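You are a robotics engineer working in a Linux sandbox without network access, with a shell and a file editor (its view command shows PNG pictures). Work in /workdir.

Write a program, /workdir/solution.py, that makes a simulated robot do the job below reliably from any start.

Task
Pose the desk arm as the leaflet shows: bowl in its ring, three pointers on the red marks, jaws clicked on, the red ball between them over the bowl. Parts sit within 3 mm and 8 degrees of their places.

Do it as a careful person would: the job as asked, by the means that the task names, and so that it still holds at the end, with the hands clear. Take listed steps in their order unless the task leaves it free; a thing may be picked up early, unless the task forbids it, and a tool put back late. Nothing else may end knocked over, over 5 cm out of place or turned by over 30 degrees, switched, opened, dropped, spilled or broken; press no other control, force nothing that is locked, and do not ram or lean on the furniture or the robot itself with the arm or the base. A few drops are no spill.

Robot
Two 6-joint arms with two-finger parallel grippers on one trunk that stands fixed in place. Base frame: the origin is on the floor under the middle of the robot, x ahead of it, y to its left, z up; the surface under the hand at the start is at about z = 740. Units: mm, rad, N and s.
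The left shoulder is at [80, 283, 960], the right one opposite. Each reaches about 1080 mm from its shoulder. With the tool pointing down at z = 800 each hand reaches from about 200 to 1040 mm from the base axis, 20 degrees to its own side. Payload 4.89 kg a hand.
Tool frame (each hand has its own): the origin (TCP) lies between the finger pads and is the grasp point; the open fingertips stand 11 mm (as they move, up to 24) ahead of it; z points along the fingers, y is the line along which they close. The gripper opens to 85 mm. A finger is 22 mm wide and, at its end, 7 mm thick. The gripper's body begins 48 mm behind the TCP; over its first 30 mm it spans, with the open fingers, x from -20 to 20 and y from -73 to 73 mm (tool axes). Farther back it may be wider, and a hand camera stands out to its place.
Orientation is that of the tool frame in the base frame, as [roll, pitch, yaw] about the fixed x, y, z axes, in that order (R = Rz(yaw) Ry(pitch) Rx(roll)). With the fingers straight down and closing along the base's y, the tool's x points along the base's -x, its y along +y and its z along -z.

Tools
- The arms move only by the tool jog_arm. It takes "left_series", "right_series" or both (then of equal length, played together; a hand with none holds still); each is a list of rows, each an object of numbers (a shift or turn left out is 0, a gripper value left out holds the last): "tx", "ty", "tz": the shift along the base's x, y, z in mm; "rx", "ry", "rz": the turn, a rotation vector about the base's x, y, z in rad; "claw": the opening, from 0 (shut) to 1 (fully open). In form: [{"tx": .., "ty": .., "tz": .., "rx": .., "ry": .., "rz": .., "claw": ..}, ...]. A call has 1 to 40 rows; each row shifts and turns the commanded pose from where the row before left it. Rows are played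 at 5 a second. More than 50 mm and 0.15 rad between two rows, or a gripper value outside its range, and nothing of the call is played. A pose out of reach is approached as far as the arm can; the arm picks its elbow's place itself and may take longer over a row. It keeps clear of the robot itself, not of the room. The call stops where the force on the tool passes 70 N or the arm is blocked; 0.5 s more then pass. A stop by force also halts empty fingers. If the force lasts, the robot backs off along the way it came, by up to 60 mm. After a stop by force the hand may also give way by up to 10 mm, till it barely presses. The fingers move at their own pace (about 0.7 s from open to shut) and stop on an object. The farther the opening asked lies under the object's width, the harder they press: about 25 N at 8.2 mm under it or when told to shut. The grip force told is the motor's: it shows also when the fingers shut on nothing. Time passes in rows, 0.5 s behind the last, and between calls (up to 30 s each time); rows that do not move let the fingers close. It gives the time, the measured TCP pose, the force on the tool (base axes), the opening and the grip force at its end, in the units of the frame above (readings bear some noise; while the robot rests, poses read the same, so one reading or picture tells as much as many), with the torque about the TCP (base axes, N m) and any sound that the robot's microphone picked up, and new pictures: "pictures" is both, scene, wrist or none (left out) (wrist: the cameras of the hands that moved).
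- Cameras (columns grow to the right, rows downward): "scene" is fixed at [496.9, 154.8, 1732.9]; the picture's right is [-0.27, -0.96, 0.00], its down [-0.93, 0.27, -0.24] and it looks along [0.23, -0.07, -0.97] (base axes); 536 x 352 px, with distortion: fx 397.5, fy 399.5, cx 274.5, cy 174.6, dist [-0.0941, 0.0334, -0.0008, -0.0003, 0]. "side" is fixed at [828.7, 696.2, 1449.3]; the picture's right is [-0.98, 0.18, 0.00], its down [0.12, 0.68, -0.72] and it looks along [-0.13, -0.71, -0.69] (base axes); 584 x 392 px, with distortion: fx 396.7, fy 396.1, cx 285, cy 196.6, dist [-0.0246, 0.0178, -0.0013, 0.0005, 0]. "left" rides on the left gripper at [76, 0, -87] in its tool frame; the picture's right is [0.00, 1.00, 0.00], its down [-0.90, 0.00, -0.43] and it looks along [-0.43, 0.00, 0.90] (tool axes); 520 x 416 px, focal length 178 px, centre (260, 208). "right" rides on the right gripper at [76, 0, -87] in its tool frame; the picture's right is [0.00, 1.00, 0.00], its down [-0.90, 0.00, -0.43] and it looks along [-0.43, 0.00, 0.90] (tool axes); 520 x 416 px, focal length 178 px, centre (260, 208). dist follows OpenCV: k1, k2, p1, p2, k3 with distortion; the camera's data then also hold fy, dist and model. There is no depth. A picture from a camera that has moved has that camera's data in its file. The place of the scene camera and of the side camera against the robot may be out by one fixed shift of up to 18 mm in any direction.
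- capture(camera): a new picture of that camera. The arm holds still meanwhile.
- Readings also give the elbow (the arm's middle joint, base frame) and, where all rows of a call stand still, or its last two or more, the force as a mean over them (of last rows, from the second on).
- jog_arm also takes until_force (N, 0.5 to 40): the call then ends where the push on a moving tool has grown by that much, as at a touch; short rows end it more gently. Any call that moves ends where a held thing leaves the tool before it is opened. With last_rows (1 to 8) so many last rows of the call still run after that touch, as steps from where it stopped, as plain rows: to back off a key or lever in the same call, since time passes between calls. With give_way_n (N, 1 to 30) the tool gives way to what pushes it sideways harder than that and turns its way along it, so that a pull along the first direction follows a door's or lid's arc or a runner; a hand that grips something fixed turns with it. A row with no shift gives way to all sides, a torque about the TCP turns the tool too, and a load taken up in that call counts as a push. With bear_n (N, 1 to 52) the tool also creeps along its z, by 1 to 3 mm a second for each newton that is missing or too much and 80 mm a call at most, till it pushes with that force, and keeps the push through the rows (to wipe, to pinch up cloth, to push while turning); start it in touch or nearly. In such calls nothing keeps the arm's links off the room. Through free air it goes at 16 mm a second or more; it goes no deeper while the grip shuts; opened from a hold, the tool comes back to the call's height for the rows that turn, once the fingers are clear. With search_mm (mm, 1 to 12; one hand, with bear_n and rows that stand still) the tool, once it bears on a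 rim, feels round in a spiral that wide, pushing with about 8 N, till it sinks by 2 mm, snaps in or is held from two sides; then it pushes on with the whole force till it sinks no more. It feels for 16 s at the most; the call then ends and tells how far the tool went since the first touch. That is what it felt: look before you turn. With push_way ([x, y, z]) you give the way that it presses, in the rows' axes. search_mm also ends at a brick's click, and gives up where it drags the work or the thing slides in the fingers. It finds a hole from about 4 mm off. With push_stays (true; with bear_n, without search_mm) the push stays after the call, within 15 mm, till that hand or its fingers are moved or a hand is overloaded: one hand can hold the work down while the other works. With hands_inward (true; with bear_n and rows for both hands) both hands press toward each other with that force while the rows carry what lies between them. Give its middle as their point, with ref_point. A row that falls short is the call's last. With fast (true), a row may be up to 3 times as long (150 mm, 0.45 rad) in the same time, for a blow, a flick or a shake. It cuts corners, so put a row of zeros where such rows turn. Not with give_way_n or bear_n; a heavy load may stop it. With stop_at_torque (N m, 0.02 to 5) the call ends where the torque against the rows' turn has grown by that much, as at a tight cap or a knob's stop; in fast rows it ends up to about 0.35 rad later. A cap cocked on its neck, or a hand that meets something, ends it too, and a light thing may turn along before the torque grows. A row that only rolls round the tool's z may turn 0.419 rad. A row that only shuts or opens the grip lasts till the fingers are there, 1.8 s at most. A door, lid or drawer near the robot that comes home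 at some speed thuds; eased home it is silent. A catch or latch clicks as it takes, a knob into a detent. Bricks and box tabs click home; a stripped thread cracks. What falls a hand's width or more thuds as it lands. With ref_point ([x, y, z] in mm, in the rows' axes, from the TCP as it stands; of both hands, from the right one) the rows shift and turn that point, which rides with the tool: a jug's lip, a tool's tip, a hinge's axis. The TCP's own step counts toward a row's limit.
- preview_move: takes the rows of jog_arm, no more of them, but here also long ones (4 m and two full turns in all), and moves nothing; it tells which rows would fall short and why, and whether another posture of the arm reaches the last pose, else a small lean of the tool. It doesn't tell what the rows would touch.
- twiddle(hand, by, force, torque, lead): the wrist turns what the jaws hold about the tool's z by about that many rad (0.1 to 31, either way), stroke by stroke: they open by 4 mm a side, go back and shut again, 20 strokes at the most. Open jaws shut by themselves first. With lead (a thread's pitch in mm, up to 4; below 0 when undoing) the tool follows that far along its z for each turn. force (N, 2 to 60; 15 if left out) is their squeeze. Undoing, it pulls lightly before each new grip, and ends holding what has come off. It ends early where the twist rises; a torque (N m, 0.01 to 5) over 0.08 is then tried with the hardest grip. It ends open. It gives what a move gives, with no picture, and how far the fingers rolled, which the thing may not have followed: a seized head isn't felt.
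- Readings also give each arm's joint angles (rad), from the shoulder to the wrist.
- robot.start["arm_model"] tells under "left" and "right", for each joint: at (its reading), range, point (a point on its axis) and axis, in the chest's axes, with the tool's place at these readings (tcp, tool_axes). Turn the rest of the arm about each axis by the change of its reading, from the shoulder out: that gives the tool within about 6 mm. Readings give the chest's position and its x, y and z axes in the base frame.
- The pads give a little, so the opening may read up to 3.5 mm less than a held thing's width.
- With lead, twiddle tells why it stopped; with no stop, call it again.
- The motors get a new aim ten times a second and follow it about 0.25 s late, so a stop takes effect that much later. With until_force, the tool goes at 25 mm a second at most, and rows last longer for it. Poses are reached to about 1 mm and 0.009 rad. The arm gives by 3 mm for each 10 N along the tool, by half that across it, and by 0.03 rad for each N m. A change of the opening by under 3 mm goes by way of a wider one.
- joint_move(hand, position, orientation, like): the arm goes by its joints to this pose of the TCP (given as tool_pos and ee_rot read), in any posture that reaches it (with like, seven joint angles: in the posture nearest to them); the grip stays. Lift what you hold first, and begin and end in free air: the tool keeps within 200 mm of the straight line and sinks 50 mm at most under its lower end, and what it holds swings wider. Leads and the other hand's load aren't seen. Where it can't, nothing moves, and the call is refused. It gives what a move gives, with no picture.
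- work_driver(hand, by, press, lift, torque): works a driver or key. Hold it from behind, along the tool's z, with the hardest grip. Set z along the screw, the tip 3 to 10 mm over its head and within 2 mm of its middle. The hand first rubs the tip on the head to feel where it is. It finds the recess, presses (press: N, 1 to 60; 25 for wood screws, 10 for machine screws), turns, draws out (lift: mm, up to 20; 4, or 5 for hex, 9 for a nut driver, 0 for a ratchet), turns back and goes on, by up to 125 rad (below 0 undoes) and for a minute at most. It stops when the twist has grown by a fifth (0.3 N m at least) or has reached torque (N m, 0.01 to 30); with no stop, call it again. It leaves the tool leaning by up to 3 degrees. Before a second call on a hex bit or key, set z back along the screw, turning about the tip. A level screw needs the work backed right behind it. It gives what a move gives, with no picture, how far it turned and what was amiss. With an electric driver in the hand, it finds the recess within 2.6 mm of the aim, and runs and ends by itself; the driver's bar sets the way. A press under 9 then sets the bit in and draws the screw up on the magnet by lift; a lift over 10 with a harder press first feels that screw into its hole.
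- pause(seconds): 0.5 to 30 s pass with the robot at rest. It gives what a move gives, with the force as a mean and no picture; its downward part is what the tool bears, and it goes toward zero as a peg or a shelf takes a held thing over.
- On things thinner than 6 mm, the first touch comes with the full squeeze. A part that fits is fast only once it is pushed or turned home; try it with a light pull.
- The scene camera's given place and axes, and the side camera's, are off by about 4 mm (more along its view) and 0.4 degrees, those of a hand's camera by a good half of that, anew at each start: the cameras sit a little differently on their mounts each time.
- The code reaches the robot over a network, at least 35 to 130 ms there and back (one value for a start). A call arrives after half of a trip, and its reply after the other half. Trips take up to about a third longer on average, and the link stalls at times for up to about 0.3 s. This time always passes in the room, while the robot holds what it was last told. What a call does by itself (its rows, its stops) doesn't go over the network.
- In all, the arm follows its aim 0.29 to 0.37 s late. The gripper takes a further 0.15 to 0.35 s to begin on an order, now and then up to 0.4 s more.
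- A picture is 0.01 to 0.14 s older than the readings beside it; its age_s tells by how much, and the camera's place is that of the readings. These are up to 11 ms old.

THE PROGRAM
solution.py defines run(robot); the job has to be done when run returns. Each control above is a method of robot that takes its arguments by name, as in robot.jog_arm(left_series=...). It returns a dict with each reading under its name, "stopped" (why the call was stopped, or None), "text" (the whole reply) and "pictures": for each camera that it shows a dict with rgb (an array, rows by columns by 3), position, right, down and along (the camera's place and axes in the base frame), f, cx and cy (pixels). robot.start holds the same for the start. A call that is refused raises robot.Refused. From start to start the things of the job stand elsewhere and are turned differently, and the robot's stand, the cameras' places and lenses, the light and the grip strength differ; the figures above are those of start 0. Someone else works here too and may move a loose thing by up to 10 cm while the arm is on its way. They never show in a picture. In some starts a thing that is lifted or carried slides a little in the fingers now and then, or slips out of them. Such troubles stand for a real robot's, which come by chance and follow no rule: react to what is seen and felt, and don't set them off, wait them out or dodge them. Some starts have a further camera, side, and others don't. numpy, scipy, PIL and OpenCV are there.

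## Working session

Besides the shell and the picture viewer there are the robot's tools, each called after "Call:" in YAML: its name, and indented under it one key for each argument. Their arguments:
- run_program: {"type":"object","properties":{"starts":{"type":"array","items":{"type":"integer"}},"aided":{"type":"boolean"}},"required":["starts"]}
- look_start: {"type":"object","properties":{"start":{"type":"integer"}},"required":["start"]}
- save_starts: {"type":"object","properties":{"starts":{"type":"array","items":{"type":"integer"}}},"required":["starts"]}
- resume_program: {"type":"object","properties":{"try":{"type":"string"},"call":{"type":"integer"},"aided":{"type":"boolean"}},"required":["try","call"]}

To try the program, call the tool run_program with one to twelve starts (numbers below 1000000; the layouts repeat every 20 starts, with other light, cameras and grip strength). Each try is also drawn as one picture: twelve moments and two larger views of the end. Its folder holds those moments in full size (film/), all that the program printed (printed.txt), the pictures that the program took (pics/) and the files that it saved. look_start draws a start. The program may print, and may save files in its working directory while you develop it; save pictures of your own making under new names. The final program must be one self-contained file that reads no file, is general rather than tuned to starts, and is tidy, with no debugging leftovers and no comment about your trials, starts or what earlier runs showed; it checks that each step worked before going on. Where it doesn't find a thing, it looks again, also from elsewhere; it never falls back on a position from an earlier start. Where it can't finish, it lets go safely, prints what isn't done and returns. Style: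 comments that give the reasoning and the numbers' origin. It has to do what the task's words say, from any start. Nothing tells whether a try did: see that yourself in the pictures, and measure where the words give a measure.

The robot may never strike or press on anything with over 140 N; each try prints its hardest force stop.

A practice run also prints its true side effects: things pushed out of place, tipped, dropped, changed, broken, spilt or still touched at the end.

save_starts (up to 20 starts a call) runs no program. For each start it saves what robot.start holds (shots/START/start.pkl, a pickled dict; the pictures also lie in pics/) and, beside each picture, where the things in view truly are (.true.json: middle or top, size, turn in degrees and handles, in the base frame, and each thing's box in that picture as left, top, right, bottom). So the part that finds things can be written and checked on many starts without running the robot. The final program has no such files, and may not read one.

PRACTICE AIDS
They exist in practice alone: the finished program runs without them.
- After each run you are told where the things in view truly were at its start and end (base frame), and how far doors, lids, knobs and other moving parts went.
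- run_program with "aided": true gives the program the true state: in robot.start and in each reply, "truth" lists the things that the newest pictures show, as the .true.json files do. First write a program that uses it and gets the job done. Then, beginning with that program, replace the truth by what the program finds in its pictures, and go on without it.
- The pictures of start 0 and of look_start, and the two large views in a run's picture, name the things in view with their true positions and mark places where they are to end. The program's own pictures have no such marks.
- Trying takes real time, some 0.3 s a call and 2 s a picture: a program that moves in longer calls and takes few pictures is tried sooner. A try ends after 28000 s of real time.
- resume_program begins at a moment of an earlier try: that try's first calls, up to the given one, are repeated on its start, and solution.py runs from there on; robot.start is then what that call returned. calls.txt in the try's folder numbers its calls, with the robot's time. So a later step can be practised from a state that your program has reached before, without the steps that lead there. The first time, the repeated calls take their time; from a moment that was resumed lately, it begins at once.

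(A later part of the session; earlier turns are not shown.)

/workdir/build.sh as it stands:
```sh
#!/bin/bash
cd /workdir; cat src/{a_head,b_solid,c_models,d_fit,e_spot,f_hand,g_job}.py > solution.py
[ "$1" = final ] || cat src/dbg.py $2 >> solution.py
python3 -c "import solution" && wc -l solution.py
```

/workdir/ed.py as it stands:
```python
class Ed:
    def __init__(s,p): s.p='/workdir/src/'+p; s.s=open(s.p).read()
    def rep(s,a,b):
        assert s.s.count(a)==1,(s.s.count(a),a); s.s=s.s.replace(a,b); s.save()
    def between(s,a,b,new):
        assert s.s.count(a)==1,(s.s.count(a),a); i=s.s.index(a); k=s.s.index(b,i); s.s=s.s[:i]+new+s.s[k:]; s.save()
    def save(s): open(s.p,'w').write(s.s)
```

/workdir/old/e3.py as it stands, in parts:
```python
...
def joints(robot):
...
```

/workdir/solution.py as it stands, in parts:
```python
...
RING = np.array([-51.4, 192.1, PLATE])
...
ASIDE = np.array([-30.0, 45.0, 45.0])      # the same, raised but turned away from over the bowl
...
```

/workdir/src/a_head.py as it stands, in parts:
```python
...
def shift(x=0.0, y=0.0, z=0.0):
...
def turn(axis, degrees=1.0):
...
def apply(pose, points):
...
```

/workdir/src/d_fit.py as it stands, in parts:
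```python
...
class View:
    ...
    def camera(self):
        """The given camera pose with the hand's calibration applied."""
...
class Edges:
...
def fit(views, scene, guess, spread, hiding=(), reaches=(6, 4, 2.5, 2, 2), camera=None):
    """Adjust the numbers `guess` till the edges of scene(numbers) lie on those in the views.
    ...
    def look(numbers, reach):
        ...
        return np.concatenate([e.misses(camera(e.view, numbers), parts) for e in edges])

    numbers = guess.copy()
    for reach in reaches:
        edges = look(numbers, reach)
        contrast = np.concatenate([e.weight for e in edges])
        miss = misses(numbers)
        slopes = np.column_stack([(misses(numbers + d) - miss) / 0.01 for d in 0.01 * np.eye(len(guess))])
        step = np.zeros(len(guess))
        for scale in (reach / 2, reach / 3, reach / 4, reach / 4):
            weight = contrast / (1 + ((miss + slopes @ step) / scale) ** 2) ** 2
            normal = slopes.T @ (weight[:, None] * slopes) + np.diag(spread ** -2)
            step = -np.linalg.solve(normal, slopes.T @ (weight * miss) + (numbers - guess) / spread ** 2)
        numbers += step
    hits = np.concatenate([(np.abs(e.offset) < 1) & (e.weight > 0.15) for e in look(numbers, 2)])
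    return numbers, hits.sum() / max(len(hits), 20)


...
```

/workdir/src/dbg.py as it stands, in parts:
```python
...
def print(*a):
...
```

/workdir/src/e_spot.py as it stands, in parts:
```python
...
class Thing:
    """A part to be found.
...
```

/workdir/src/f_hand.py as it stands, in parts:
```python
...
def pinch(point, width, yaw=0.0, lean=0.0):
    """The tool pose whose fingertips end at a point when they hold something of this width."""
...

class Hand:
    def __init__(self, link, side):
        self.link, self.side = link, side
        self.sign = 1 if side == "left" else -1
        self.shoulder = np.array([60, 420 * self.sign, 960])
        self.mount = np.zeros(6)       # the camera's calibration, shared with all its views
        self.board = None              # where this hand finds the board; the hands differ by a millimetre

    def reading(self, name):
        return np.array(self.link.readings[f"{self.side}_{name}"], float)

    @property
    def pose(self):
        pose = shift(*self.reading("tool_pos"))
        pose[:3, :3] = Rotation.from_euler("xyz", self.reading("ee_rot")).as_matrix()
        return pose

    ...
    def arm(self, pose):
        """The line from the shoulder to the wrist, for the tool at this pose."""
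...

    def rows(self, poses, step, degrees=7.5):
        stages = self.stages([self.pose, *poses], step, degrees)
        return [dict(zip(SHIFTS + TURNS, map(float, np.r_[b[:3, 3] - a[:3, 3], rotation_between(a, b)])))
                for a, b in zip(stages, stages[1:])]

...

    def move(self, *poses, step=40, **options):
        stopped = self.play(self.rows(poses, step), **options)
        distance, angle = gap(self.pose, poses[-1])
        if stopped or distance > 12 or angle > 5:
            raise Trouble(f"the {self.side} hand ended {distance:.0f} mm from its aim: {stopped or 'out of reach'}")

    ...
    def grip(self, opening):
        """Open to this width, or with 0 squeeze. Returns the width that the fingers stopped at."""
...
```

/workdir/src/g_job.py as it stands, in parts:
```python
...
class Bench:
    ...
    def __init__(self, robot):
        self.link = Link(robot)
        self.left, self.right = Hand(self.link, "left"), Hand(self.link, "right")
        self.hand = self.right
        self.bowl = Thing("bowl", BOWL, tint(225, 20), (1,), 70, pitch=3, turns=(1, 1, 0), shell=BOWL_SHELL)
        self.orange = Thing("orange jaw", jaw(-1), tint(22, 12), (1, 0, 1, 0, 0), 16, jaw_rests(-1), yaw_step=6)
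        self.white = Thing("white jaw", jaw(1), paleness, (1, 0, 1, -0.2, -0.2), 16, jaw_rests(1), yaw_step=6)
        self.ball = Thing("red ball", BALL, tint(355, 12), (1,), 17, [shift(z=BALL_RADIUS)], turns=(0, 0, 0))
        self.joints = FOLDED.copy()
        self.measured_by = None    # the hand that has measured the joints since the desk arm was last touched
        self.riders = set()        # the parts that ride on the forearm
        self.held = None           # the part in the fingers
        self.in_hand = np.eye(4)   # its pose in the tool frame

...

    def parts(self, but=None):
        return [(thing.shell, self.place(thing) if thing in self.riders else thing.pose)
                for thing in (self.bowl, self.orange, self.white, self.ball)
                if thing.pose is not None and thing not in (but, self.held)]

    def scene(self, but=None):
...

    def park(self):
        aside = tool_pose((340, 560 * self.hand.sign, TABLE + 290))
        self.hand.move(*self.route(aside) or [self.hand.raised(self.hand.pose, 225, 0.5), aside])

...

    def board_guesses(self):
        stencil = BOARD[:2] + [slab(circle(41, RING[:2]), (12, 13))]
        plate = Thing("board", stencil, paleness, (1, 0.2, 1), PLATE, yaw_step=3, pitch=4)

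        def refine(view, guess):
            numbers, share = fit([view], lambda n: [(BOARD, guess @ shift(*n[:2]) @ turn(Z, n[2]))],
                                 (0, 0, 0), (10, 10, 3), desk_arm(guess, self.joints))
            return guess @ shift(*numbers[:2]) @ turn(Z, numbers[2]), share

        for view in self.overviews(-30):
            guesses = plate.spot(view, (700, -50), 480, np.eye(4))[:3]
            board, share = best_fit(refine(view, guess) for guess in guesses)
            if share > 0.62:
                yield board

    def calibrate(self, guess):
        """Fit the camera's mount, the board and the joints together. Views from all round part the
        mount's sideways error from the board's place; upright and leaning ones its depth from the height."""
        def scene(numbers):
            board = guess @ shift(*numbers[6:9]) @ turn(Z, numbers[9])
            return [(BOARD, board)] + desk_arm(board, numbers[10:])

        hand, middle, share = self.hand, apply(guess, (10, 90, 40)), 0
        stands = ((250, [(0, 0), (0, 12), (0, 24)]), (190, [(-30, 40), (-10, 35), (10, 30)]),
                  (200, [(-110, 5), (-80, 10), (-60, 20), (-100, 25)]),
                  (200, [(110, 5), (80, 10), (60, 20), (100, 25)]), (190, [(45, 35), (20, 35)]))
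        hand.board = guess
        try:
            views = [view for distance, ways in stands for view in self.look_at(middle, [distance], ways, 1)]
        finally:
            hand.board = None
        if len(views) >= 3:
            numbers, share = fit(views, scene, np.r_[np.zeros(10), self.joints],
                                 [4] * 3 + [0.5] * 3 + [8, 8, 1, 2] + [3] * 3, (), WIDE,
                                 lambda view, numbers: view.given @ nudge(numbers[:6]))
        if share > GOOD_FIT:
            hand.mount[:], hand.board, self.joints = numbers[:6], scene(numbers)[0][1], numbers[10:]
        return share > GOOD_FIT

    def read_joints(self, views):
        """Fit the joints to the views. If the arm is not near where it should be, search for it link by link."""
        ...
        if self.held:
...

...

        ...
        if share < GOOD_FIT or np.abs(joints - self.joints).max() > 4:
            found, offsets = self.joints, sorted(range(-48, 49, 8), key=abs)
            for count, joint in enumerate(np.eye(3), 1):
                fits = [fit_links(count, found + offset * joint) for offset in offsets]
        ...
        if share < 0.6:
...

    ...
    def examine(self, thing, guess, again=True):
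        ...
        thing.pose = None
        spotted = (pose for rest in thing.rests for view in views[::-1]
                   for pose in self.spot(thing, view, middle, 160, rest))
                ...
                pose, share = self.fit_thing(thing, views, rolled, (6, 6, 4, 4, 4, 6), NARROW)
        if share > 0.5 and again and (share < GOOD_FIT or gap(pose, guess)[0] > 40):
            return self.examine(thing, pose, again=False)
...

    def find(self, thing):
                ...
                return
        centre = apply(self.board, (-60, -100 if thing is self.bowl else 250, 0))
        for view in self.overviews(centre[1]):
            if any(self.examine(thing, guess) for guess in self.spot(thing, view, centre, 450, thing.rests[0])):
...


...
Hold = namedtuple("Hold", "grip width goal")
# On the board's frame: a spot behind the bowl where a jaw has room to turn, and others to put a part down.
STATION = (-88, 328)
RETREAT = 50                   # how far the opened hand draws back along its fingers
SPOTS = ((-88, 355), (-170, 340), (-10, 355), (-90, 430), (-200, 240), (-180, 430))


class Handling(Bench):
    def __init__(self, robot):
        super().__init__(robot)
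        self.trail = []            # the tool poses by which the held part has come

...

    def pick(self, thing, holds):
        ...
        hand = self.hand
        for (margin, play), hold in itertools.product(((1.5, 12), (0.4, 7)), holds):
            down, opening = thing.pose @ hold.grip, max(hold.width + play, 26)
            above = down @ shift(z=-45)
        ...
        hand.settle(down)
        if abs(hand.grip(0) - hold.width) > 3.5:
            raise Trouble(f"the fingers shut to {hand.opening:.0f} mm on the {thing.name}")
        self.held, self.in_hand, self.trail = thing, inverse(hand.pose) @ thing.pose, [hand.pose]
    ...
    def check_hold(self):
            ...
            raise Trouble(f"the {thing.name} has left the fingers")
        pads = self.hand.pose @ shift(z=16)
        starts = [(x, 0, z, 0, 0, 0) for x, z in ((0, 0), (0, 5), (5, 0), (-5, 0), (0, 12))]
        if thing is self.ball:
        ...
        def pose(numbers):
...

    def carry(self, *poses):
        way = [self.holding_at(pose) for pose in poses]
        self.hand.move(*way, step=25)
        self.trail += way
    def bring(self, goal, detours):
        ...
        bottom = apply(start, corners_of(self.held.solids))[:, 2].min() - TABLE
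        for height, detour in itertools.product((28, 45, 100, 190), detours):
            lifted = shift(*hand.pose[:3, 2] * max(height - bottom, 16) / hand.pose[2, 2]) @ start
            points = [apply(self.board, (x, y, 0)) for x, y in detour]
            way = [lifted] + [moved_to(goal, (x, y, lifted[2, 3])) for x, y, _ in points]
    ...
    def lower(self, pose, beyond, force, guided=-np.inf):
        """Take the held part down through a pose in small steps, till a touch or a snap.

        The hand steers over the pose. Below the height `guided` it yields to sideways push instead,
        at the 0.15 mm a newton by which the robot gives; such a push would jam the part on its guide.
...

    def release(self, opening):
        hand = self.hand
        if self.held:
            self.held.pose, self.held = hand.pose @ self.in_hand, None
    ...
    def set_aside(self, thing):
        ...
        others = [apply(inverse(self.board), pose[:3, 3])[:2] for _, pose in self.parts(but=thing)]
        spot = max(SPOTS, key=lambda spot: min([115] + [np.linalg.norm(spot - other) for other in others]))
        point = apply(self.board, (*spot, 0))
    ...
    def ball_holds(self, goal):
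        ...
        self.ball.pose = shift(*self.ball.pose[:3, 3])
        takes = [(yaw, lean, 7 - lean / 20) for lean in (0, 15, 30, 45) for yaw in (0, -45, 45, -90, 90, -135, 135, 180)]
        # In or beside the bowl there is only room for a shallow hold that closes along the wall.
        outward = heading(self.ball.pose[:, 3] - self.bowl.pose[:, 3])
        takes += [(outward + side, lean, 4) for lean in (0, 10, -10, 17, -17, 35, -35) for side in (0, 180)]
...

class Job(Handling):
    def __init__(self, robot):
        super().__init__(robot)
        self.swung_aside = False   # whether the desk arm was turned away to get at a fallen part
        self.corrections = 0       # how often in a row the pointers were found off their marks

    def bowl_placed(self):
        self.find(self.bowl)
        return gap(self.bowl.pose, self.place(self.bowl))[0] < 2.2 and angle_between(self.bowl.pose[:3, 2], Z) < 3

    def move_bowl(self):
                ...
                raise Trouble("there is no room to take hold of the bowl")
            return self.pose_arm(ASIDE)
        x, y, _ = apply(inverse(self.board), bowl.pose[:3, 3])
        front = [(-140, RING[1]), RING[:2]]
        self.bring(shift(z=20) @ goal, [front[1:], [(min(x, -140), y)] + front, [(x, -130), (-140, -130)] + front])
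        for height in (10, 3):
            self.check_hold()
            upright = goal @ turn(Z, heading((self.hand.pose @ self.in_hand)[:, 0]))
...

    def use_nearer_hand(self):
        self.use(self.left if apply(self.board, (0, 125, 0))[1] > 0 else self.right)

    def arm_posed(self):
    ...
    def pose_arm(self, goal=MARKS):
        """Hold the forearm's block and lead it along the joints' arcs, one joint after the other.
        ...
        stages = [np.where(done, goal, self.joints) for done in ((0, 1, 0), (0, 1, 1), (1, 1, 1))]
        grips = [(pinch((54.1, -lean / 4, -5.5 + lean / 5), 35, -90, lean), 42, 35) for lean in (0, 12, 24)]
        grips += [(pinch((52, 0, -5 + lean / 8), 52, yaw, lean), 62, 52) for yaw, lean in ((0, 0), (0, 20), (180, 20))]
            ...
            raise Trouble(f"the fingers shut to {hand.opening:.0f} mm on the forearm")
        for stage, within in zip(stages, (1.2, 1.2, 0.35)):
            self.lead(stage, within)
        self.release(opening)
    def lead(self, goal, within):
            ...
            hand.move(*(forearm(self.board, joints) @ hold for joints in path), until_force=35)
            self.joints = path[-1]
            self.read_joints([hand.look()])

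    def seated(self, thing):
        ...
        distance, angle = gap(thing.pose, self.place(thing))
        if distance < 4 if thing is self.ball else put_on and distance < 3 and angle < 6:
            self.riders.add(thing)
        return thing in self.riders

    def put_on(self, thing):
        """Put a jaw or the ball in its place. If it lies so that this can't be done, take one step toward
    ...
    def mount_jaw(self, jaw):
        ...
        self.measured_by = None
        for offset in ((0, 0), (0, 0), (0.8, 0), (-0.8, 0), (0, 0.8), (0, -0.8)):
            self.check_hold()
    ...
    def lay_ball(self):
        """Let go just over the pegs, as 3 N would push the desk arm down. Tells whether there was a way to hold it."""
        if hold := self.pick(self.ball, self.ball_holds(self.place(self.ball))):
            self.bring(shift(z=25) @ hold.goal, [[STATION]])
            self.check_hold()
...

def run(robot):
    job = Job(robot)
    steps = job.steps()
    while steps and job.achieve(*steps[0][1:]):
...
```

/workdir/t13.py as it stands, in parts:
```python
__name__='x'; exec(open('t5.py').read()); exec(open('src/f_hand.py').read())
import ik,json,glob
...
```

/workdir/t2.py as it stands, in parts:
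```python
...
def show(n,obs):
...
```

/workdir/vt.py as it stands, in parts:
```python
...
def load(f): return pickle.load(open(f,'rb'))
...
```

```bash
cd /workdir; ls shots | tr '\n' ' '; python3 - <<'E'
import json,glob,numpy as np,os
for s in sorted(map(int,os.listdir('shots'))):
    T={}
    for f in glob.glob(f'shots/{s}/pics/*.true.json'):
        d=json.load(open(f)); d=d if isinstance(d,list) else d.get('things',d)
        for t in d: T[t['name']]=t
    if s==0: print({k:list(v) for k,v in list(T.items())[:3]}); print(list(T))
    def c(n):
        t=next((v for k,v in T.items() if n in k),None)
        return None if t is None else np.array(t.get('centre') or t.get('middle'))
    P=c('turntable')
    print(s,P,*[(n,None if c(n) is None else tuple(np.round(c(n)-P*[1,1,0]).astype(int).tolist())) for n in ('bowl','orange','white','red','yellow','green')])
E
```

```text
0 1 10 11 12 13 14 15 16 17 18 19 2 3 4 5 6 7 8 9 {'target bowl': ['name', 'centre', 'size', 'yaw', 'tilt', 'foot_top_z', 'box'], 'red trial ball': ['name', 'centre', 'size', 'yaw', 'tilt', 'foot_top_z', 'box'], 'orange jaw': ['name', 'centre', 'size', 'yaw', 'tilt', 'foot_top_z', 'box']}
['target bowl', 'red trial ball', 'orange jaw', 'white jaw', 'green trial ball', 'arm turntable', 'yellow trial ball', 'green bus lead', 'upper arm link', 'green bus plug', 'forearm link', 'leaflet']
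0 [764. -55. 794.] ('bowl', (75, -115, 778)) ('orange', (-42, 334, 748)) ('white', (40, 335, 748)) ('red', (101, 360, 758)) ('yellow', (101, 310, 758)) ('green', (101, 410, 758))
1 [ 814. -155.  794.] ('bowl', (-2, -199, 778)) ('orange', (-92, 356, 748)) ('white', (32, 353, 748)) ('red', (101, 360, 758)) ('yellow', (101, 310, 758)) ('green', (-11, 655, 743))
2 [814. -55. 794.] ('bowl', (-69, -214, 778)) ('orange', (-177, 271, 748)) ('white', (23, 363, 748)) ('red', (101, 360, 758)) ('yellow', None) ('green', None)
3 [ 764. -105.  794.] ('bowl', (77, -163, 778)) ('orange', (-159, 310, 748)) ('white', (27, 341, 748)) ('red', (101, 360, 758)) ('yellow', (101, 310, 758)) ('green', (101, 410, 758))
4 [ 714. -155.  794.] ('bowl', (-27, -153, 778)) ('orange', (-80, 329, 748)) ('white', (30, 345, 748)) ('red', (101, 360, 758)) ('yellow', (101, 310, 758)) ('green', (-11, 655, 743))
5 [664. -55. 794.] ('bowl', (-7, -193, 778)) ('orange', (-60, 367, 748)) ('white', (19, 315, 748)) ('red', (101, 360, 758)) ('yellow', (101, 310, 758)) ('green', (101, 410, 758))
6 [ 714. -204.  794.] ('bowl', (-37, -164, 778)) ('orange', (-104, 330, 748)) ('white', (-5, 348, 748)) ('red', (101, 359, 758)) ('yellow', (101, 309, 758)) ('green', (101, 409, 758))
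7 [664.  -5. 794.] ('bowl', (56, -203, 778)) ('orange', (-128, 309, 748)) ('white', (-9, 362, 748)) ('red', (101, 360, 758)) ('yellow', (101, 310, 758)) ('green', (101, 410, 758))
8 [814. -55. 794.] ('bowl', (134, -252, 778)) ('orange', (-118, 317, 748)) ('white', (-8, 350, 748)) ('red', (101, 360, 758)) ('yellow', (101, 310, 758)) ('green', (101, 410, 758))
9 [714.  -5. 794.] ('bowl', (4, -194, 778)) ('orange', (-55, 367, 748)) ('white', (29, 332, 748)) ('red', (101, 360, 758)) ('yellow', (101, 310, 758)) ('green', (101, 410, 758))
10 [ 714. -105.  794.] ('bowl', (31, -196, 778)) ('orange', (-103, 337, 748)) ('white', (9, 366, 748)) ('red', (101, 360, 758)) ('yellow', (101, 310, 758)) ('green', (101, 410, 758))
11 [ 814. -204.  794.] ('bowl', (6, -221, 778)) ('orange', (-162, 244, 748)) ('white', (-49, 341, 748)) ('red', (101, 359, 758)) ('yellow', (101, 309, 758)) ('green', (-11, 655, 743))
12 [ 764. -205.  794.] ('bowl', (-70, -252, 778)) ('orange', (-177, 246, 748)) ('white', (30, 336, 748)) ('red', (101, 360, 758)) ('yellow', None) ('green', None)
13 [ 714. -105.  794.] ('bowl', (-70, -187, 778)) ('orange', (-173, 288, 748)) ('white', (-36, 331, 748)) ('red', (101, 360, 758)) ('yellow', (101, 310, 758)) ('green', (101, 410, 758))
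14 [ 614. -155.  794.] ('bowl', (119, -136, 778)) ('orange', (-167, 284, 748)) ('white', (-30, 329, 748)) ('red', (101, 360, 758)) ('yellow', (101, 310, 758)) ('green', (101, 410, 758))
15 [764. -55. 794.] ('bowl', (-21, -238, 778)) ('orange', (-93, 338, 748)) ('white', (4, 350, 748)) ('red', (101, 360, 758)) ('yellow', (101, 310, 758)) ('green', (101, 410, 758))
16 [714. -54. 794.] ('bowl', (-124, -151, 778)) ('orange', (-178, 272, 748)) ('white', (15, 325, 748)) ('red', (101, 359, 758)) ('yellow', (101, 309, 758)) ('green', (101, 409, 758))
17 [ 814. -155.  794.] ('bowl', (19, -171, 778)) ('orange', (-41, 329, 748)) ('white', (17, 341, 748)) ('red', (101, 360, 758)) ('yellow', None) ('green', None)
18 [ 714. -155.  794.] ('bowl', (-79, -157, 778)) ('orange', (-69, 340, 748)) ('white', (22, 332, 748)) ('red', (101, 360, 758)) ('yellow', (101, 310, 758)) ('green', (101, 410, 758))
19 [ 814. -105.  794.] ('bowl', (3, -230, 778)) ('orange', (-61, 355, 748)) ('white', (33, 326, 748)) ('red', (101, 360, 758)) ('yellow', (101, 310, 758)) ('green', (101, 410, 758))
```

```bash
cd /workdir; cat > /tmp/tidy2.py <<'E'
import sys; sys.path.insert(0,'/workdir')
from ed import Ed

d=Ed('d_fit.py')
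d.rep('''        step = np.zeros(len(guess))
''','''        # Weighted least squares, in which points far from the consensus count less and less.
        step = np.zeros(len(guess))
''')

f=Ed('f_hand.py')
f.rep('''class Hand:
    def __init__(self, link, side):
        self.link, self.side = link, side
        self.sign = 1 if side == "left" else -1
        self.shoulder = np.array([60, 420 * self.sign, 960])
''','''class Hand:
    """One of the robot's arms, with its gripper and camera."""

    def __init__(self, link, side):
        self.link, self.side = link, side
        self.sign = 1 if side == "left" else -1
        # The arm's plane stands about 140 mm outside the given shoulder, as the elbow's readings show.
        self.shoulder = np.array([60, 420 * self.sign, 960])
''')
f.rep('''    def rows(self, poses, step, degrees=7.5):
''','''    def rows(self, poses, step, degrees=7.5):
        """Rows that lead from here through the poses; a row may have 50 mm and 8.6 degrees at most."""
''')
f.rep('''    def move(self, *poses, step=40, **options):
''','''    def move(self, *poses, step=40, **options):
        """Go through the poses in straight lines, and check that the hand has arrived."""
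''')

g=Ed('g_job.py')
g.rep('''        self.bowl = Thing("bowl"''','''        # On the colour circle the bowl's blue is at 225 degrees, orange at 22 and red at 355.
        self.bowl = Thing("bowl"''')
g.rep('''    def parts(self, but=None):
''','''    def parts(self, but=None):
        """The loose parts that have been found and are not in the fingers, as a scene."""
''')
g.rep('''    def park(self):
''','''    def park(self):
        """Take the hand up and back to its own side, away from the work and from the other hand."""
''')
g.rep('''    def board_guesses(self):
''','''    def board_guesses(self):
        """Rough poses of the board: a pale plate with a dark ring and dial, anywhere in reach and at any turn."""
''')
g.rep('''            if share > 0.62:
                yield board
''','''            # From so far off, and before the camera is calibrated, a slightly poorer fit has to do.
            if share > 0.62:
                yield board
''')
g.rep('''            numbers, share = fit(views, scene, np.r_[np.zeros(10), self.joints],
''','''            # The numbers: six for the mount, the board's x, y, z and turn, and the three joints.
            numbers, share = fit(views, scene, np.r_[np.zeros(10), self.joints],
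''')
g.rep('''            found, offsets = self.joints, sorted(range(-48, 49, 8), key=abs)
''','''            # No joint has more than 45 degrees to go, and a wide fit draws in from 4 degrees off.
            found, offsets = self.joints, sorted(range(-48, 49, 8), key=abs)
''')
g.rep('''        spotted = (pose for rest in thing.rests''','''        # The search is 160 mm wide to each side, since the part may have been moved by 100.
        spotted = (pose for rest in thing.rests''')
g.rep('''        if share > 0.5 and again and''','''        # A doubtful fit, or one far from where the camera was aimed, gets a better look.
        if share > 0.5 and again and''')
g.rep('''        centre = apply(self.board, (-60, -100 if thing is self.bowl else 250, 0))
''','''        # The search is 900 mm wide; it centres on the board's right end for the bowl, its left one for the rest.
        centre = apply(self.board, (-60, -100 if thing is self.bowl else 250, 0))
''')
g.between('# On the board\'s frame: a spot behind','\n\nclass Handling','''RETREAT = 50                   # how far the opened hand draws back along its fingers
# In the board's frame: a spot beyond the bowl where a carried jaw has room to turn, and spots to put a part down.
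STATION = (-88, 328)
SPOTS = ((-88, 355), (-170, 340), (-10, 355), (-90, 430), (-200, 240), (-180, 430))
''')
g.rep('''class Handling(Bench):
''','''class Handling(Bench):
    """Picking parts up, carrying them and setting them down."""

''')
g.rep('''        for (margin, play), hold in itertools.product(((1.5, 12), (0.4, 7)), holds):
''','''        # First with 6 mm of play on each side of the part and a safe margin, then in a tight corner with less.
        for (margin, play), hold in itertools.product(((1.5, 12), (0.4, 7)), holds):
''')
g.rep('''        if abs(hand.grip(0) - hold.width) > 3.5:
''','''        # The pads' give makes the opening read up to 3.5 mm too small.
        if abs(hand.grip(0) - hold.width) > 3.5:
''')
g.rep('''        pads = self.hand.pose @ shift(z=16)
''','''        # It swings about the pads' middle, and its weight draws it mostly out along the fingers.
        pads = self.hand.pose @ shift(z=16)
''')
g.rep('''    def carry(self, *poses):
''','''    def carry(self, *poses):
        """Take the held part through these poses, gently: at 125 mm a second."""
''')
g.rep('''        for height, detour in itertools.product((28, 45, 100, 190), detours):
            lifted = shift(*hand.pose[:3, 2] * max(height - bottom, 16) / hand.pose[2, 2]) @ start
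''','''        # It is drawn out along the fingers, the way that was found free for them.
        upward = hand.pose[:3, 2] / hand.pose[2, 2]
        # These heights pass over the ring, the dial, the bowl and the raised desk arm.
        for height, detour in itertools.product((28, 45, 100, 190), detours):
            lifted = shift(*upward * max(height - bottom, 16)) @ start
''')
g.rep('''        """Take the held part down through a pose in small steps, till a touch or a snap.

        The hand steers''','''        """Take the held part down in small steps, till it bears `force`, snaps, or is `beyond` mm under the pose.

        The hand steers''')
g.rep('''    def release(self, opening):
''','''    def release(self, opening):
        """Open the fingers and draw back along them."""
''')
g.rep('''        spot = max(SPOTS,''','''        # 115 mm from the next part, two jaws can't touch however they are turned.
        spot = max(SPOTS,''')
g.rep('''        takes = [(yaw, lean, 7 - lean / 20) for lean in (0, 15, 30, 45) for yaw in (0, -45, 45, -90, 90, -135, 135, 180)]
''','''        takes = [(yaw, lean, 7 - lean / 20) for lean in (0, 15, 30, 45)
                 for yaw in (0, -45, 45, -90, 90, -135, 135, 180)]
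''')
g.rep('''class Job(Handling):
''','''class Job(Handling):
    """The leaflet's steps, each as a check and an action."""

''')
g.rep('''    def bowl_placed(self):
''','''    def bowl_placed(self):
        """Well within the task's 3 mm, and level: on the ring's edge it would lean by more than 3 degrees."""
''')
g.rep('''            return self.pose_arm(ASIDE)
        x, y, _''','''            self.pose_arm(ASIDE)
            return
        x, y, _''')
g.rep('''        front = [(-140, RING[1]), RING[:2]]
''','''        # At 140 mm from the turntable's axis the bowl passes the dial with 15 mm to spare.
        front = [(-140, RING[1]), RING[:2]]
''')
g.rep('''        for height in (10, 3):
''','''        # The bowl hangs askew from its rim: measure that, set it upright over the ring, and do both once more.
        for height in (10, 3):
''')
g.rep('''    def use_nearer_hand(self):
''','''    def use_nearer_hand(self):
        """Work with the hand on whose side the forearm's block is."""
''')
g.rep('''        grips = [(pinch((54.1,''','''        # The block is 35 mm long, with its middle at 54.1, and 52 mm wide over its straps.
        grips = [(pinch((54.1,''')
g.rep('''        for stage, within in zip(stages, (1.2, 1.2, 0.35)):
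''','''        # Only the last stage has to be exact; forcing the last degree earlier would just twist the hold.
        for stage, within in zip(stages, (3, 3, 0.35)):
''')
g.rep('''            self.joints = path[-1]
''','''            self.joints = path[-1]
''')
g.rep('''        if distance < 4 if thing is self.ball else put_on and distance < 3 and angle < 6:
            self.riders.add(thing)
''','''        sits = distance < 4 if thing is self.ball else put_on and distance < 3 and angle < 6
        if sits:
            self.riders.add(thing)
''')
g.rep('''        return thing in self.riders

''','''        return sits

''')
g.rep('''        for offset in ((0, 0), (0, 0), (0.8, 0)''','''        # If it misses the post, measure again; after that try a little to each side.
        for offset in ((0, 0), (0, 0), (0.8, 0)''')
g.rep('''        """Let go just over the pegs, as 3 N would push the desk arm down. Tells whether there was a way to hold it."""
''','''        """Let go just over the pegs, as 3 N would push the desk arm down.
        Tells whether there was a way to hold it."""
''')
g.rep('''def run(robot):
''','''def run(robot):
    """Work through the steps; if one can't be done, say what is left and draw the hand away."""
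''')
E
python3 /tmp/tidy2.py; ./build.sh; awk 'length>120{print FILENAME": "FNR": "length}' src/[a-g]_*.py
python3 - <<'E'
import ast,re,collections
src=''.join(open(f'/workdir/src/{n}.py').read() for n in 'a_head b_solid c_models d_fit e_spot f_hand g_job'.split())
t=ast.parse(src)
names=collections.Counter(re.findall(r'[A-Za-z_]\w*',src))
for n in ast.walk(t):
    if isinstance(n,(ast.FunctionDef,ast.ClassDef)) and names[n.name]<2: print('unused def',n.name)
    if isinstance(n,ast.Name) and isinstance(n.ctx,ast.Store) and names[n.id]<2: print('unused name',n.id)
    if isinstance(n,ast.Attribute) and isinstance(n.ctx,ast.Store) and names[n.attr]<2: print('unused attr',n.attr)
    if isinstance(n,ast.FunctionDef):
        loads={x.id for x in ast.walk(n) if isinstance(x,ast.Name) and isinstance(x.ctx,ast.Load)}
        for x in ast.walk(n):
            if isinstance(x,ast.Name) and isinstance(x.ctx,ast.Store) and x.id not in loads and x.id!='_': print('unused local',n.name,x.id)
        for a in n.args.args:
            if a.arg not in loads and a.arg!='self': print('unused arg',n.name,a.arg)
E
```

```text
1432 solution.py
```

Call:
run_program:
  starts: [117,100,102,104,106,110,112,113,114,116,119]
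  aided: true

```text
start 117: the program ran to its end; ended at 629 s after 410 calls; force stops 0; side effects: none; picture: runs/032_start117/film.png
truly, at the start (base frame, mm): target bowl middle [833.0, -326.0, 778.0], turned -110.0 degrees; red trial ball middle [915.0, 205.0, 758.0], turned 90.0 degrees; orange jaw middle [773.0, 174.0, 748.0], turned 100.0 degrees; white jaw middle [831.0, 186.0, 748.0], turned 109.0 degrees; green bus lead middle [803.0, 500.0, 743.0]; green bus plug middle [904.0, 474.0, 747.0], turned -90.0 degrees; green trial ball middle [915.0, 255.0, 758.0], turned 90.0 degrees; green bus plug middle [904.0, 526.0, 747.0], turned -90.0 degrees; white bus lead middle [803.0, 630.0, 743.0]; arm turntable middle [814.0, -155.0, 794.0], turned to -30.0 degrees (shut -60.0, open 75.0); yellow trial ball middle [915.0, 155.0, 758.0], turned 90.0 degrees; white bus plug middle [904.0, 604.0, 747.0], turned -90.0 degrees; upper arm link middle [851.0, -91.0, 810.0], turned to -0.0 degrees (shut -5.0, open 100.0)
truly, at the end (base frame, mm): target bowl middle [764.0, 38.0, 786.0], turned -112.0 degrees; red trial ball middle [765.0, 37.0, 889.0], turned 109.0 degrees; orange jaw middle [752.0, 15.0, 881.0], turned 135.0 degrees; white jaw middle [786.0, 23.0, 881.0], turned 135.0 degrees
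truly, parts that move: arm turntable turns from -60 (shut) to 75 (open) degrees: -30 at the start, -30.3 to 15.6 on the way, 14.7 at the end; upper arm link turns from -5 (shut) to 100 (open) degrees: -0 at the start, -0.1 to 45.4 on the way, 45 at the end; forearm link turns from -20 (shut) to 90 (open) degrees: 0 at the start, -2 to 45.4 on the way, 45.3 at the end
[410] real 439 cpu 69 pics 87

start 100: the program ran to its end; ended at 731 s after 446 calls; force stops 0; side effects: none; picture: runs/032_start100/film.png
truly, at the start (base frame, mm): target bowl middle [839.0, -170.0, 778.0], turned 149.0 degrees; red trial ball middle [865.0, 305.0, 758.0], turned 90.0 degrees; orange jaw middle [722.0, 279.0, 748.0], turned 89.0 degrees; white jaw middle [804.0, 280.0, 748.0], turned 107.0 degrees; arm turntable middle [764.0, -55.0, 794.0], turned to -30.0 degrees (shut -60.0, open 75.0); upper arm link middle [801.0, 9.0, 810.0], turned to -0.0 degrees (shut -5.0, open 100.0); green bus lead middle [753.0, 600.0, 743.0]; forearm link middle [842.0, 79.0, 809.0], turned to 0.0 degrees (shut -20.0, open 90.0); green trial ball middle [865.0, 355.0, 758.0], turned 90.0 degrees; green bus plug middle [854.0, 574.0, 747.0], turned -90.0 degrees; yellow trial ball middle [865.0, 255.0, 758.0], turned 90.0 degrees; green bus plug middle [854.0, 626.0, 747.0], turned -90.0 degrees
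truly, at the end (base frame, mm): target bowl middle [715.0, 138.0, 786.0], turned 150.0 degrees; red trial ball middle [714.0, 137.0, 888.0], turned 108.0 degrees; orange jaw middle [701.0, 115.0, 881.0], turned 135.0 degrees; white jaw middle [735.0, 123.0, 881.0], turned 135.0 degrees
truly, parts that move: arm turntable turns from -60 (shut) to 75 (open) degrees: -30 at the start, -30.2 to 15.7 on the way, 15 at the end; upper arm link turns from -5 (shut) to 100 (open) degrees: -0 at the start, -0 to 46.7 on the way, 44.9 at the end; forearm link turns from -20 (shut) to 90 (open) degrees: 0 at the start, -1.1 to 45.6 on the way, 45.3 at the end
[446] real 461 cpu 52 pics 99

start 102: the program ran to its end; ended at 630 s after 407 calls; force stops 0; side effects: none; picture: runs/032_start102/film.png
truly, at the start (base frame, mm): target bowl middle [745.0, -269.0, 778.0], turned 94.0 degrees; red trial ball middle [915.0, 305.0, 758.0], turned 90.0 degrees; orange jaw middle [637.0, 216.0, 748.0], turned 111.0 degrees; white jaw middle [837.0, 308.0, 748.0], turned 104.0 degrees; green trial ball middle [915.0, 355.0, 758.0], turned 90.0 degrees; yellow trial ball middle [915.0, 255.0, 758.0], turned 90.0 degrees; green bus lead middle [803.0, 601.0, 743.0]; arm turntable middle [814.0, -54.0, 794.0], turned to -30.0 degrees (shut -60.0, open 75.0); green bus plug middle [904.0, 574.0, 747.0], turned -90.0 degrees; upper arm link middle [851.0, 9.0, 810.0], turned to -0.0 degrees (shut -5.0, open 100.0); forearm link middle [892.0, 79.0, 809.0], turned to 0.0 degrees (shut -20.0, open 90.0); green bus plug middle [904.0, 626.0, 747.0], turned -90.0 degrees
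truly, at the end (base frame, mm): target bowl middle [764.0, 137.0, 786.0], turned 93.0 degrees; red trial ball middle [764.0, 138.0, 887.0], turned 105.0 degrees; orange jaw middle [751.0, 115.0, 880.0], turned 135.0 degrees; white jaw middle [785.0, 123.0, 880.0], turned 134.0 degrees
truly, parts that move: arm turntable turns from -60 (shut) to 75 (open) degrees: -30 at the start, -30.3 to 15.5 on the way, 15 at the end; upper arm link turns from -5 (shut) to 100 (open) degrees: -0 at the start, -0 to 45.2 on the way, 44.9 at the end; forearm link turns from -20 (shut) to 90 (open) degrees: 0 at the start, -1.5 to 45.6 on the way, 45.6 at the end
[407] real 388 cpu 43 pics 77

start 104: the program ran to its end; ended at 595 s after 356 calls; force stops 0; side effects: none; picture: runs/032_start104/film.png
truly, at the start (base frame, mm): target bowl middle [687.0, -308.0, 778.0], turned 62.0 degrees; red trial ball middle [815.0, 205.0, 758.0], turned 90.0 degrees; orange jaw middle [634.0, 174.0, 748.0], turned 106.0 degrees; white jaw middle [744.0, 190.0, 748.0], turned 126.0 degrees; green bus lead middle [703.0, 500.0, 743.0]; green trial ball middle [815.0, 255.0, 758.0], turned 90.0 degrees; green bus plug middle [804.0, 474.0, 747.0], turned -90.0 degrees; green bus plug middle [804.0, 526.0, 747.0], turned -90.0 degrees; yellow trial ball middle [815.0, 155.0, 758.0], turned 90.0 degrees; arm turntable middle [714.0, -155.0, 794.0], turned to -30.0 degrees (shut -60.0, open 75.0); white bus lead middle [703.0, 630.0, 743.0]; upper arm link middle [751.0, -91.0, 810.0], turned to -0.0 degrees (shut -5.0, open 100.0); white bus plug middle [804.0, 604.0, 747.0], turned -90.0 degrees; white bus plug middle [804.0, 656.0, 747.0], turned -90.0 degrees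; forearm link middle [792.0, -21.0, 809.0], turned to 0.0 degrees (shut -20.0, open 90.0)
truly, at the end (base frame, mm): target bowl middle [663.0, 37.0, 786.0], turned 64.0 degrees; red trial ball middle [664.0, 37.0, 889.0], turned 104.0 degrees; orange jaw middle [652.0, 15.0, 881.0], turned 135.0 degrees; white jaw middle [685.0, 23.0, 881.0], turned 135.0 degrees
truly, parts that move: arm turntable turns from -60 (shut) to 75 (open) degrees: -30 at the start, -30.2 to 15.6 on the way, 14.9 at the end; upper arm link turns from -5 (shut) to 100 (open) degrees: -0 at the start, -0.1 to 44.9 on the way, 44.8 at the end; forearm link turns from -20 (shut) to 90 (open) degrees: 0 at the start, -1.4 to 44.9 on the way, 44.9 at the end
[356] real 380 cpu 42 pics 81

start 106: the program ran to its end; ended at 646 s after 388 calls; force stops 0; side effects: none; picture: runs/032_start106/film.png
truly, at the start (base frame, mm): target bowl middle [677.0, -369.0, 778.0], turned 133.0 degrees; red trial ball middle [815.0, 155.0, 758.0], turned 90.0 degrees; orange jaw middle [610.0, 125.0, 748.0], turned 126.0 degrees; white jaw middle [709.0, 144.0, 748.0], turned 115.0 degrees; arm turntable middle [714.0, -205.0, 794.0], turned to -30.0 degrees (shut -60.0, open 75.0); upper arm link middle [751.0, -141.0, 810.0], turned to -0.0 degrees (shut -5.0, open 100.0); green bus lead middle [703.0, 450.0, 743.0]; forearm link middle [792.0, -71.0, 809.0], turned to 0.0 degrees (shut -20.0, open 90.0); green trial ball middle [815.0, 205.0, 758.0], turned 90.0 degrees; green bus plug middle [804.0, 424.0, 747.0], turned -90.0 degrees; green bus plug middle [804.0, 476.0, 747.0], turned -90.0 degrees; yellow trial ball middle [815.0, 105.0, 758.0], turned 90.0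 degrees; white bus lead middle [703.0, 580.0, 743.0]; white bus plug middle [804.0, 554.0, 747.0], turned -90.0 degrees
truly, at the end (base frame, mm): target bowl middle [665.0, -13.0, 786.0], turned 134.0 degrees; red trial ball middle [663.0, -13.0, 889.0], turned 106.0 degrees; orange jaw middle [651.0, -36.0, 881.0], turned 135.0 degrees; white jaw middle [685.0, -27.0, 881.0], turned 135.0 degrees
truly, parts that move: arm turntable turns from -60 (shut) to 75 (open) degrees: -30 at the start, -30.2 to 15.5 on the way, 15.1 at the end; upper arm link turns from -5 (shut) to 100 (open) degrees: -0 at the start, -0.1 to 45.2 on the way, 45 at the end; forearm link turns from -20 (shut) to 90 (open) degrees: 0 at the start, -1.7 to 45.6 on the way, 45.2 at the end
[388] real 406 cpu 45 pics 82

start 110: the program ran to its end; ended at 539 s after 319 calls; force stops 0; side effects: none; picture: runs/032_start110/film.png
truly, at the start (base frame, mm): target bowl middle [745.0, -301.0, 778.0], turned 122.0 degrees; red trial ball middle [815.0, 255.0, 758.0], turned 90.0 degrees; orange jaw middle [611.0, 232.0, 748.0], turned 106.0 degrees; white jaw middle [723.0, 261.0, 748.0], turned 112.0 degrees; arm turntable middle [714.0, -105.0, 794.0], turned to -30.0 degrees (shut -60.0, open 75.0); upper arm link middle [751.0, -41.0, 810.0], turned to -0.0 degrees (shut -5.0, open 100.0); green trial ball middle [815.0, 305.0, 758.0], turned 90.0 degrees; forearm link middle [792.0, 29.0, 809.0], turned to 0.0 degrees (shut -20.0, open 90.0); yellow trial ball middle [815.0, 205.0, 758.0], turned 90.0 degrees; green bus lead middle [703.0, 550.0, 743.0]; green bus plug middle [804.0, 524.0, 747.0], turned -90.0 degrees; green bus plug middle [804.0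, 576.0, 747.0], turned -90.0 degrees
truly, at the end (base frame, mm): target bowl middle [665.0, 88.0, 786.0], turned 116.0 degrees; red trial ball middle [662.0, 87.0, 888.0], turned 102.0 degrees; orange jaw middle [650.0, 65.0, 881.0], turned 135.0 degrees; white jaw middle [684.0, 73.0, 881.0], turned 135.0 degrees
truly, parts that move: arm turntable turns from -60 (shut) to 75 (open) degrees: -30 at the start, -30.3 to 15.5 on the way, 15.3 at the end; upper arm link turns from -5 (shut) to 100 (open) degrees: -0 at the start, -0 to 44.9 on the way, 44.4 at the end; forearm link turns from -20 (shut) to 90 (open) degrees: 0 at the start, -1.4 to 44.9 on the way, 44.7 at the end
[57] Trouble: the right hand ended 333 mm from its aim: stopped in row 14 (right hand): the held thing left the too
[319] real 349 cpu 38 pics 74

start 112: the program ran to its end; ended at 629 s after 405 calls; force stops 0; side effects: none; picture: runs/032_start112/film.png
truly, at the start (base frame, mm): target bowl middle [694.0, -457.0, 778.0], turned 85.0 degrees; red trial ball middle [865.0, 155.0, 758.0], turned 90.0 degrees; orange jaw middle [587.0, 41.0, 748.0], turned 107.0 degrees; white jaw middle [794.0, 131.0, 748.0], turned 124.0 degrees; arm turntable middle [764.0, -205.0, 794.0], turned to -30.0 degrees (shut -60.0, open 75.0); upper arm link middle [801.0, -141.0, 810.0], turned to -0.0 degrees (shut -5.0, open 100.0); forearm link middle [842.0, -71.0, 809.0], turned to 0.0 degrees (shut -20.0, open 90.0); yellow trial ball middle [865.0, 105.0, 758.0], turned 90.0 degrees; green trial ball middle [865.0, 205.0, 758.0], turned 90.0 degrees
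truly, at the end (base frame, mm): target bowl middle [714.0, -12.0, 786.0], turned 89.0 degrees; red trial ball middle [714.0, -13.0, 888.0], turned 106.0 degrees; orange jaw middle [702.0, -35.0, 881.0], turned 135.0 degrees; white jaw middle [736.0, -27.0, 881.0], turned 135.0 degrees
truly, parts that move: arm turntable turns from -60 (shut) to 75 (open) degrees: -30 at the start, -30.3 to 15.3 on the way, 14.8 at the end; upper arm link turns from -5 (shut) to 100 (open) degrees: -0 at the start, -0 to 45.6 on the way, 44.8 at the end; forearm link turns from -20 (shut) to 90 (open) degrees: 0 at the start, -1.5 to 45.4 on the way, 45.2 at the end
[405] real 395 cpu 47 pics 86

start 113: the program ran to its end; ended at 570 s after 368 calls; force stops 0; side effects: none; picture: runs/032_start113/film.png
truly, at the start (base frame, mm): target bowl middle [644.0, -291.0, 778.0], turned -140.0 degrees; red trial ball middle [815.0, 255.0, 758.0], turned 90.0 degrees; orange jaw middle [540.0, 183.0, 748.0], turned 113.0 degrees; white jaw middle [677.0, 226.0, 748.0], turned 151.0 degrees; arm turntable middle [714.0, -104.0, 794.0], turned to -30.0 degrees (shut -60.0, open 75.0); upper arm link middle [751.0, -41.0, 810.0], turned to -0.0 degrees (shut -5.0, open 100.0); forearm link middle [792.0, 29.0, 809.0], turned to 0.0 degrees (shut -20.0, open 90.0); green trial ball middle [815.0, 305.0, 758.0], turned 90.0 degrees; yellow trial ball middle [815.0, 205.0, 758.0], turned 90.0 degrees; green bus lead middle [703.0, 551.0, 743.0]; green bus plug middle [804.0, 524.0, 747.0], turned -90.0 degrees; green bus plug middle [804.0, 576.0, 747.0], turned -90.0 degrees; leaflet middle [987.0, 203.0, 873.0], turned -97.0 degrees
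truly, at the end (base frame, mm): target bowl middle [665.0, 87.0, 786.0], turned -141.0 degrees; red trial ball middle [663.0, 87.0, 889.0], turned 105.0 degrees; orange jaw middle [651.0, 64.0, 881.0], turned 135.0 degrees; white jaw middle [685.0, 73.0, 881.0], turned 135.0 degrees
truly, parts that move: arm turntable turns from -60 (shut) to 75 (open) degrees: -30 at the start, -30 to 15.6 on the way, 15.2 at the end; upper arm link turns from -5 (shut) to 100 (open) degrees: -0 at the start, -0.1 to 45.6 on the way, 45.2 at the end; forearm link turns from -20 (shut) to 90 (open) degrees: 0 at the start, -1.9 to 45.7 on the way, 45.6 at the end
[368] real 363 cpu 42 pics 82

start 114: the program ran to its end; ended at 586 s after 352 calls; force stops 0; side effects: none; picture: runs/032_start114/film.png
truly, at the start (base frame, mm): target bowl middle [733.0, -291.0, 778.0], turned -9.0 degrees; red trial ball middle [715.0, 205.0, 758.0], turned 90.0 degrees; orange jaw middle [447.0, 129.0, 748.0], turned 104.0 degrees; white jaw middle [584.0, 174.0, 748.0], turned 120.0 degrees; arm turntable middle [614.0, -155.0, 794.0], turned to -30.0 degrees (shut -60.0, open 75.0); green bus plug middle [704.0, 474.0, 747.0], turned -90.0 degrees; upper arm link middle [651.0, -91.0, 810.0], turned to -0.0 degrees (shut -5.0, open 100.0); green trial ball middle [715.0, 255.0, 758.0], turned 90.0 degrees; green bus plug middle [704.0, 526.0, 747.0], turned -90.0 degrees; green bus lead middle [603.0, 500.0, 743.0]; white bus plug middle [704.0, 604.0, 747.0], turned -90.0 degrees; forearm link middle [692.0, -21.0, 809.0], turned to 0.0 degrees (shut -20.0, open 90.0); yellow trial ball middle [715.0, 155.0, 758.0], turned 90.0 degrees; leaflet middle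 [905.0, 154.0, 873.0], turned -83.0 degrees; white bus lead middle [603.0, 630.0, 743.0]; white bus plug middle [704.0, 656.0, 747.0], turned -90.0 degrees
truly, at the end (base frame, mm): target bowl middle [562.0, 37.0, 786.0], turned -12.0 degrees; red trial ball middle [564.0, 37.0, 889.0], turned 105.0 degrees; orange jaw middle [552.0, 15.0, 881.0], turned 134.0 degrees; white jaw middle [585.0, 23.0, 881.0], turned 134.0 degrees; green bus lead middle [603.0, 500.0, 743.0]; white bus lead middle [603.0, 630.0, 743.0]
truly, parts that move: arm turntable turns from -60 (shut) to 75 (open) degrees: -30 at the start, -30.6 to 15.8 on the way, 15 at the end; upper arm link turns from -5 (shut) to 100 (open) degrees: -0 at the start, -0 to 46.5 on the way, 44.7 at the end; forearm link turns from -20 (shut) to 90 (open) degrees: 0 at the start, -1.6 to 45 on the way, 44.8 at the end
[352] real 395 cpu 52 pics 79

start 116: the program ran to its end; ended at 906 s after 583 calls; force stops 0; side effects: none; picture: runs/032_start116/film.png
truly, at the start (base frame, mm): target bowl middle [590.0, -205.0, 778.0], turned 80.0 degrees; red trial ball middle [815.0, 305.0, 758.0], turned 90.0 degrees; orange jaw middle [536.0, 218.0, 748.0], turned 90.0 degrees; white jaw middle [730.0, 271.0, 748.0], turned 132.0 degrees; arm turntable middle [714.0, -55.0, 794.0], turned to -30.0 degrees (shut -60.0, open 75.0); upper arm link middle [751.0, 9.0, 810.0], turned to -0.0 degrees (shut -5.0, open 100.0); forearm link middle [792.0, 79.0, 809.0], turned to 0.0 degrees (shut -20.0, open 90.0); green bus lead middle [703.0, 600.0, 743.0]; green trial ball middle [815.0, 355.0, 758.0], turned 90.0 degrees
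truly, at the end (base frame, mm): target bowl middle [659.0, 110.0, 800.0], turned 71.0 degrees; red trial ball middle [815.0, 305.0, 758.0], turned 90.0 degrees; orange jaw middle [536.0, 218.0, 748.0], turned 90.0 degrees; white jaw middle [730.0, 271.0, 748.0], turned 132.0 degrees
truly, parts that move: arm turntable turns from -60 (shut) to 75 (open) degrees: -30 at the start, -30 to -30 on the way, -30 at the end; upper arm link turns from -5 (shut) to 100 (open) degrees: -0 at the start, -0 to -0 on the way, -0 at the end; forearm link turns from -20 (shut) to 90 (open) degrees: 0 at the start, 0 to 0 on the way, 0 at the end
[63] Trouble: the bowl does not sit right in the fingers
[117] Trouble: the bowl was not found
[162] Trouble: the bowl was not found
[209] Trouble: the bowl was not found
[254] Trouble: the bowl was not found
[301] Trouble: the bowl was not found
[346] Trouble: the bowl was not found
[393] Trouble: the bowl was not found
[440] Trouble: the bowl was not found
[487] Trouble: the bowl was not found
[534] Trouble: the bowl was not found
[579] Trouble: the bowl was not found
[581] Not done: set the bowl into its ring
[581] Not done: turn the pointers to the red marks
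[581] Not done: click the orange jaw on
[581] Not done: click the white jaw on
[581] Not done: check the pointers with the jaws on
[581] Not done: lay the red ball between the jaws
[581] Not done: check the bowl
[581] Not done: check the pointers with the ball on
[581] Not done: check the ball
[581] Not done: check the pointers a last time
[583] real 564 cpu 68 pics 184

start 119: the program ran to its end; ended at 533 s after 371 calls; force stops 0; side effects: none; picture: runs/032_start119/film.png
truly, at the start (base frame, mm): target bowl middle [817.0, -335.0, 778.0], turned 128.0 degrees; red trial ball middle [915.0, 255.0, 758.0], turned 90.0 degrees; orange jaw middle [753.0, 250.0, 748.0], turned 128.0 degrees; white jaw middle [847.0, 221.0, 748.0], turned 130.0 degrees; arm turntable middle [814.0, -104.0, 794.0], turned to -30.0 degrees (shut -60.0, open 75.0); upper arm link middle [851.0, -41.0, 810.0], turned to -0.0 degrees (shut -5.0, open 100.0); forearm link middle [892.0, 29.0, 809.0], turned to 0.0 degrees (shut -20.0, open 90.0)
truly, at the end (base frame, mm): target bowl middle [765.0, 88.0, 786.0], turned 128.0 degrees; red trial ball middle [764.0, 87.0, 889.0], turned 105.0 degrees; orange jaw middle [752.0, 65.0, 881.0], turned 135.0 degrees; white jaw middle [785.0, 73.0, 881.0], turned 135.0 degrees
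truly, parts that move: arm turntable turns from -60 (shut) to 75 (open) degrees: -30 at the start, -30.3 to 15.9 on the way, 15 at the end; upper arm link turns from -5 (shut) to 100 (open) degrees: -0 at the start, -0 to 45.4 on the way, 45.2 at the end; forearm link turns from -20 (shut) to 90 (open) degrees: 0 at the start, -1.1 to 45.8 on the way, 45.6 at the end
[371] real 364 cpu 43 pics 81
```

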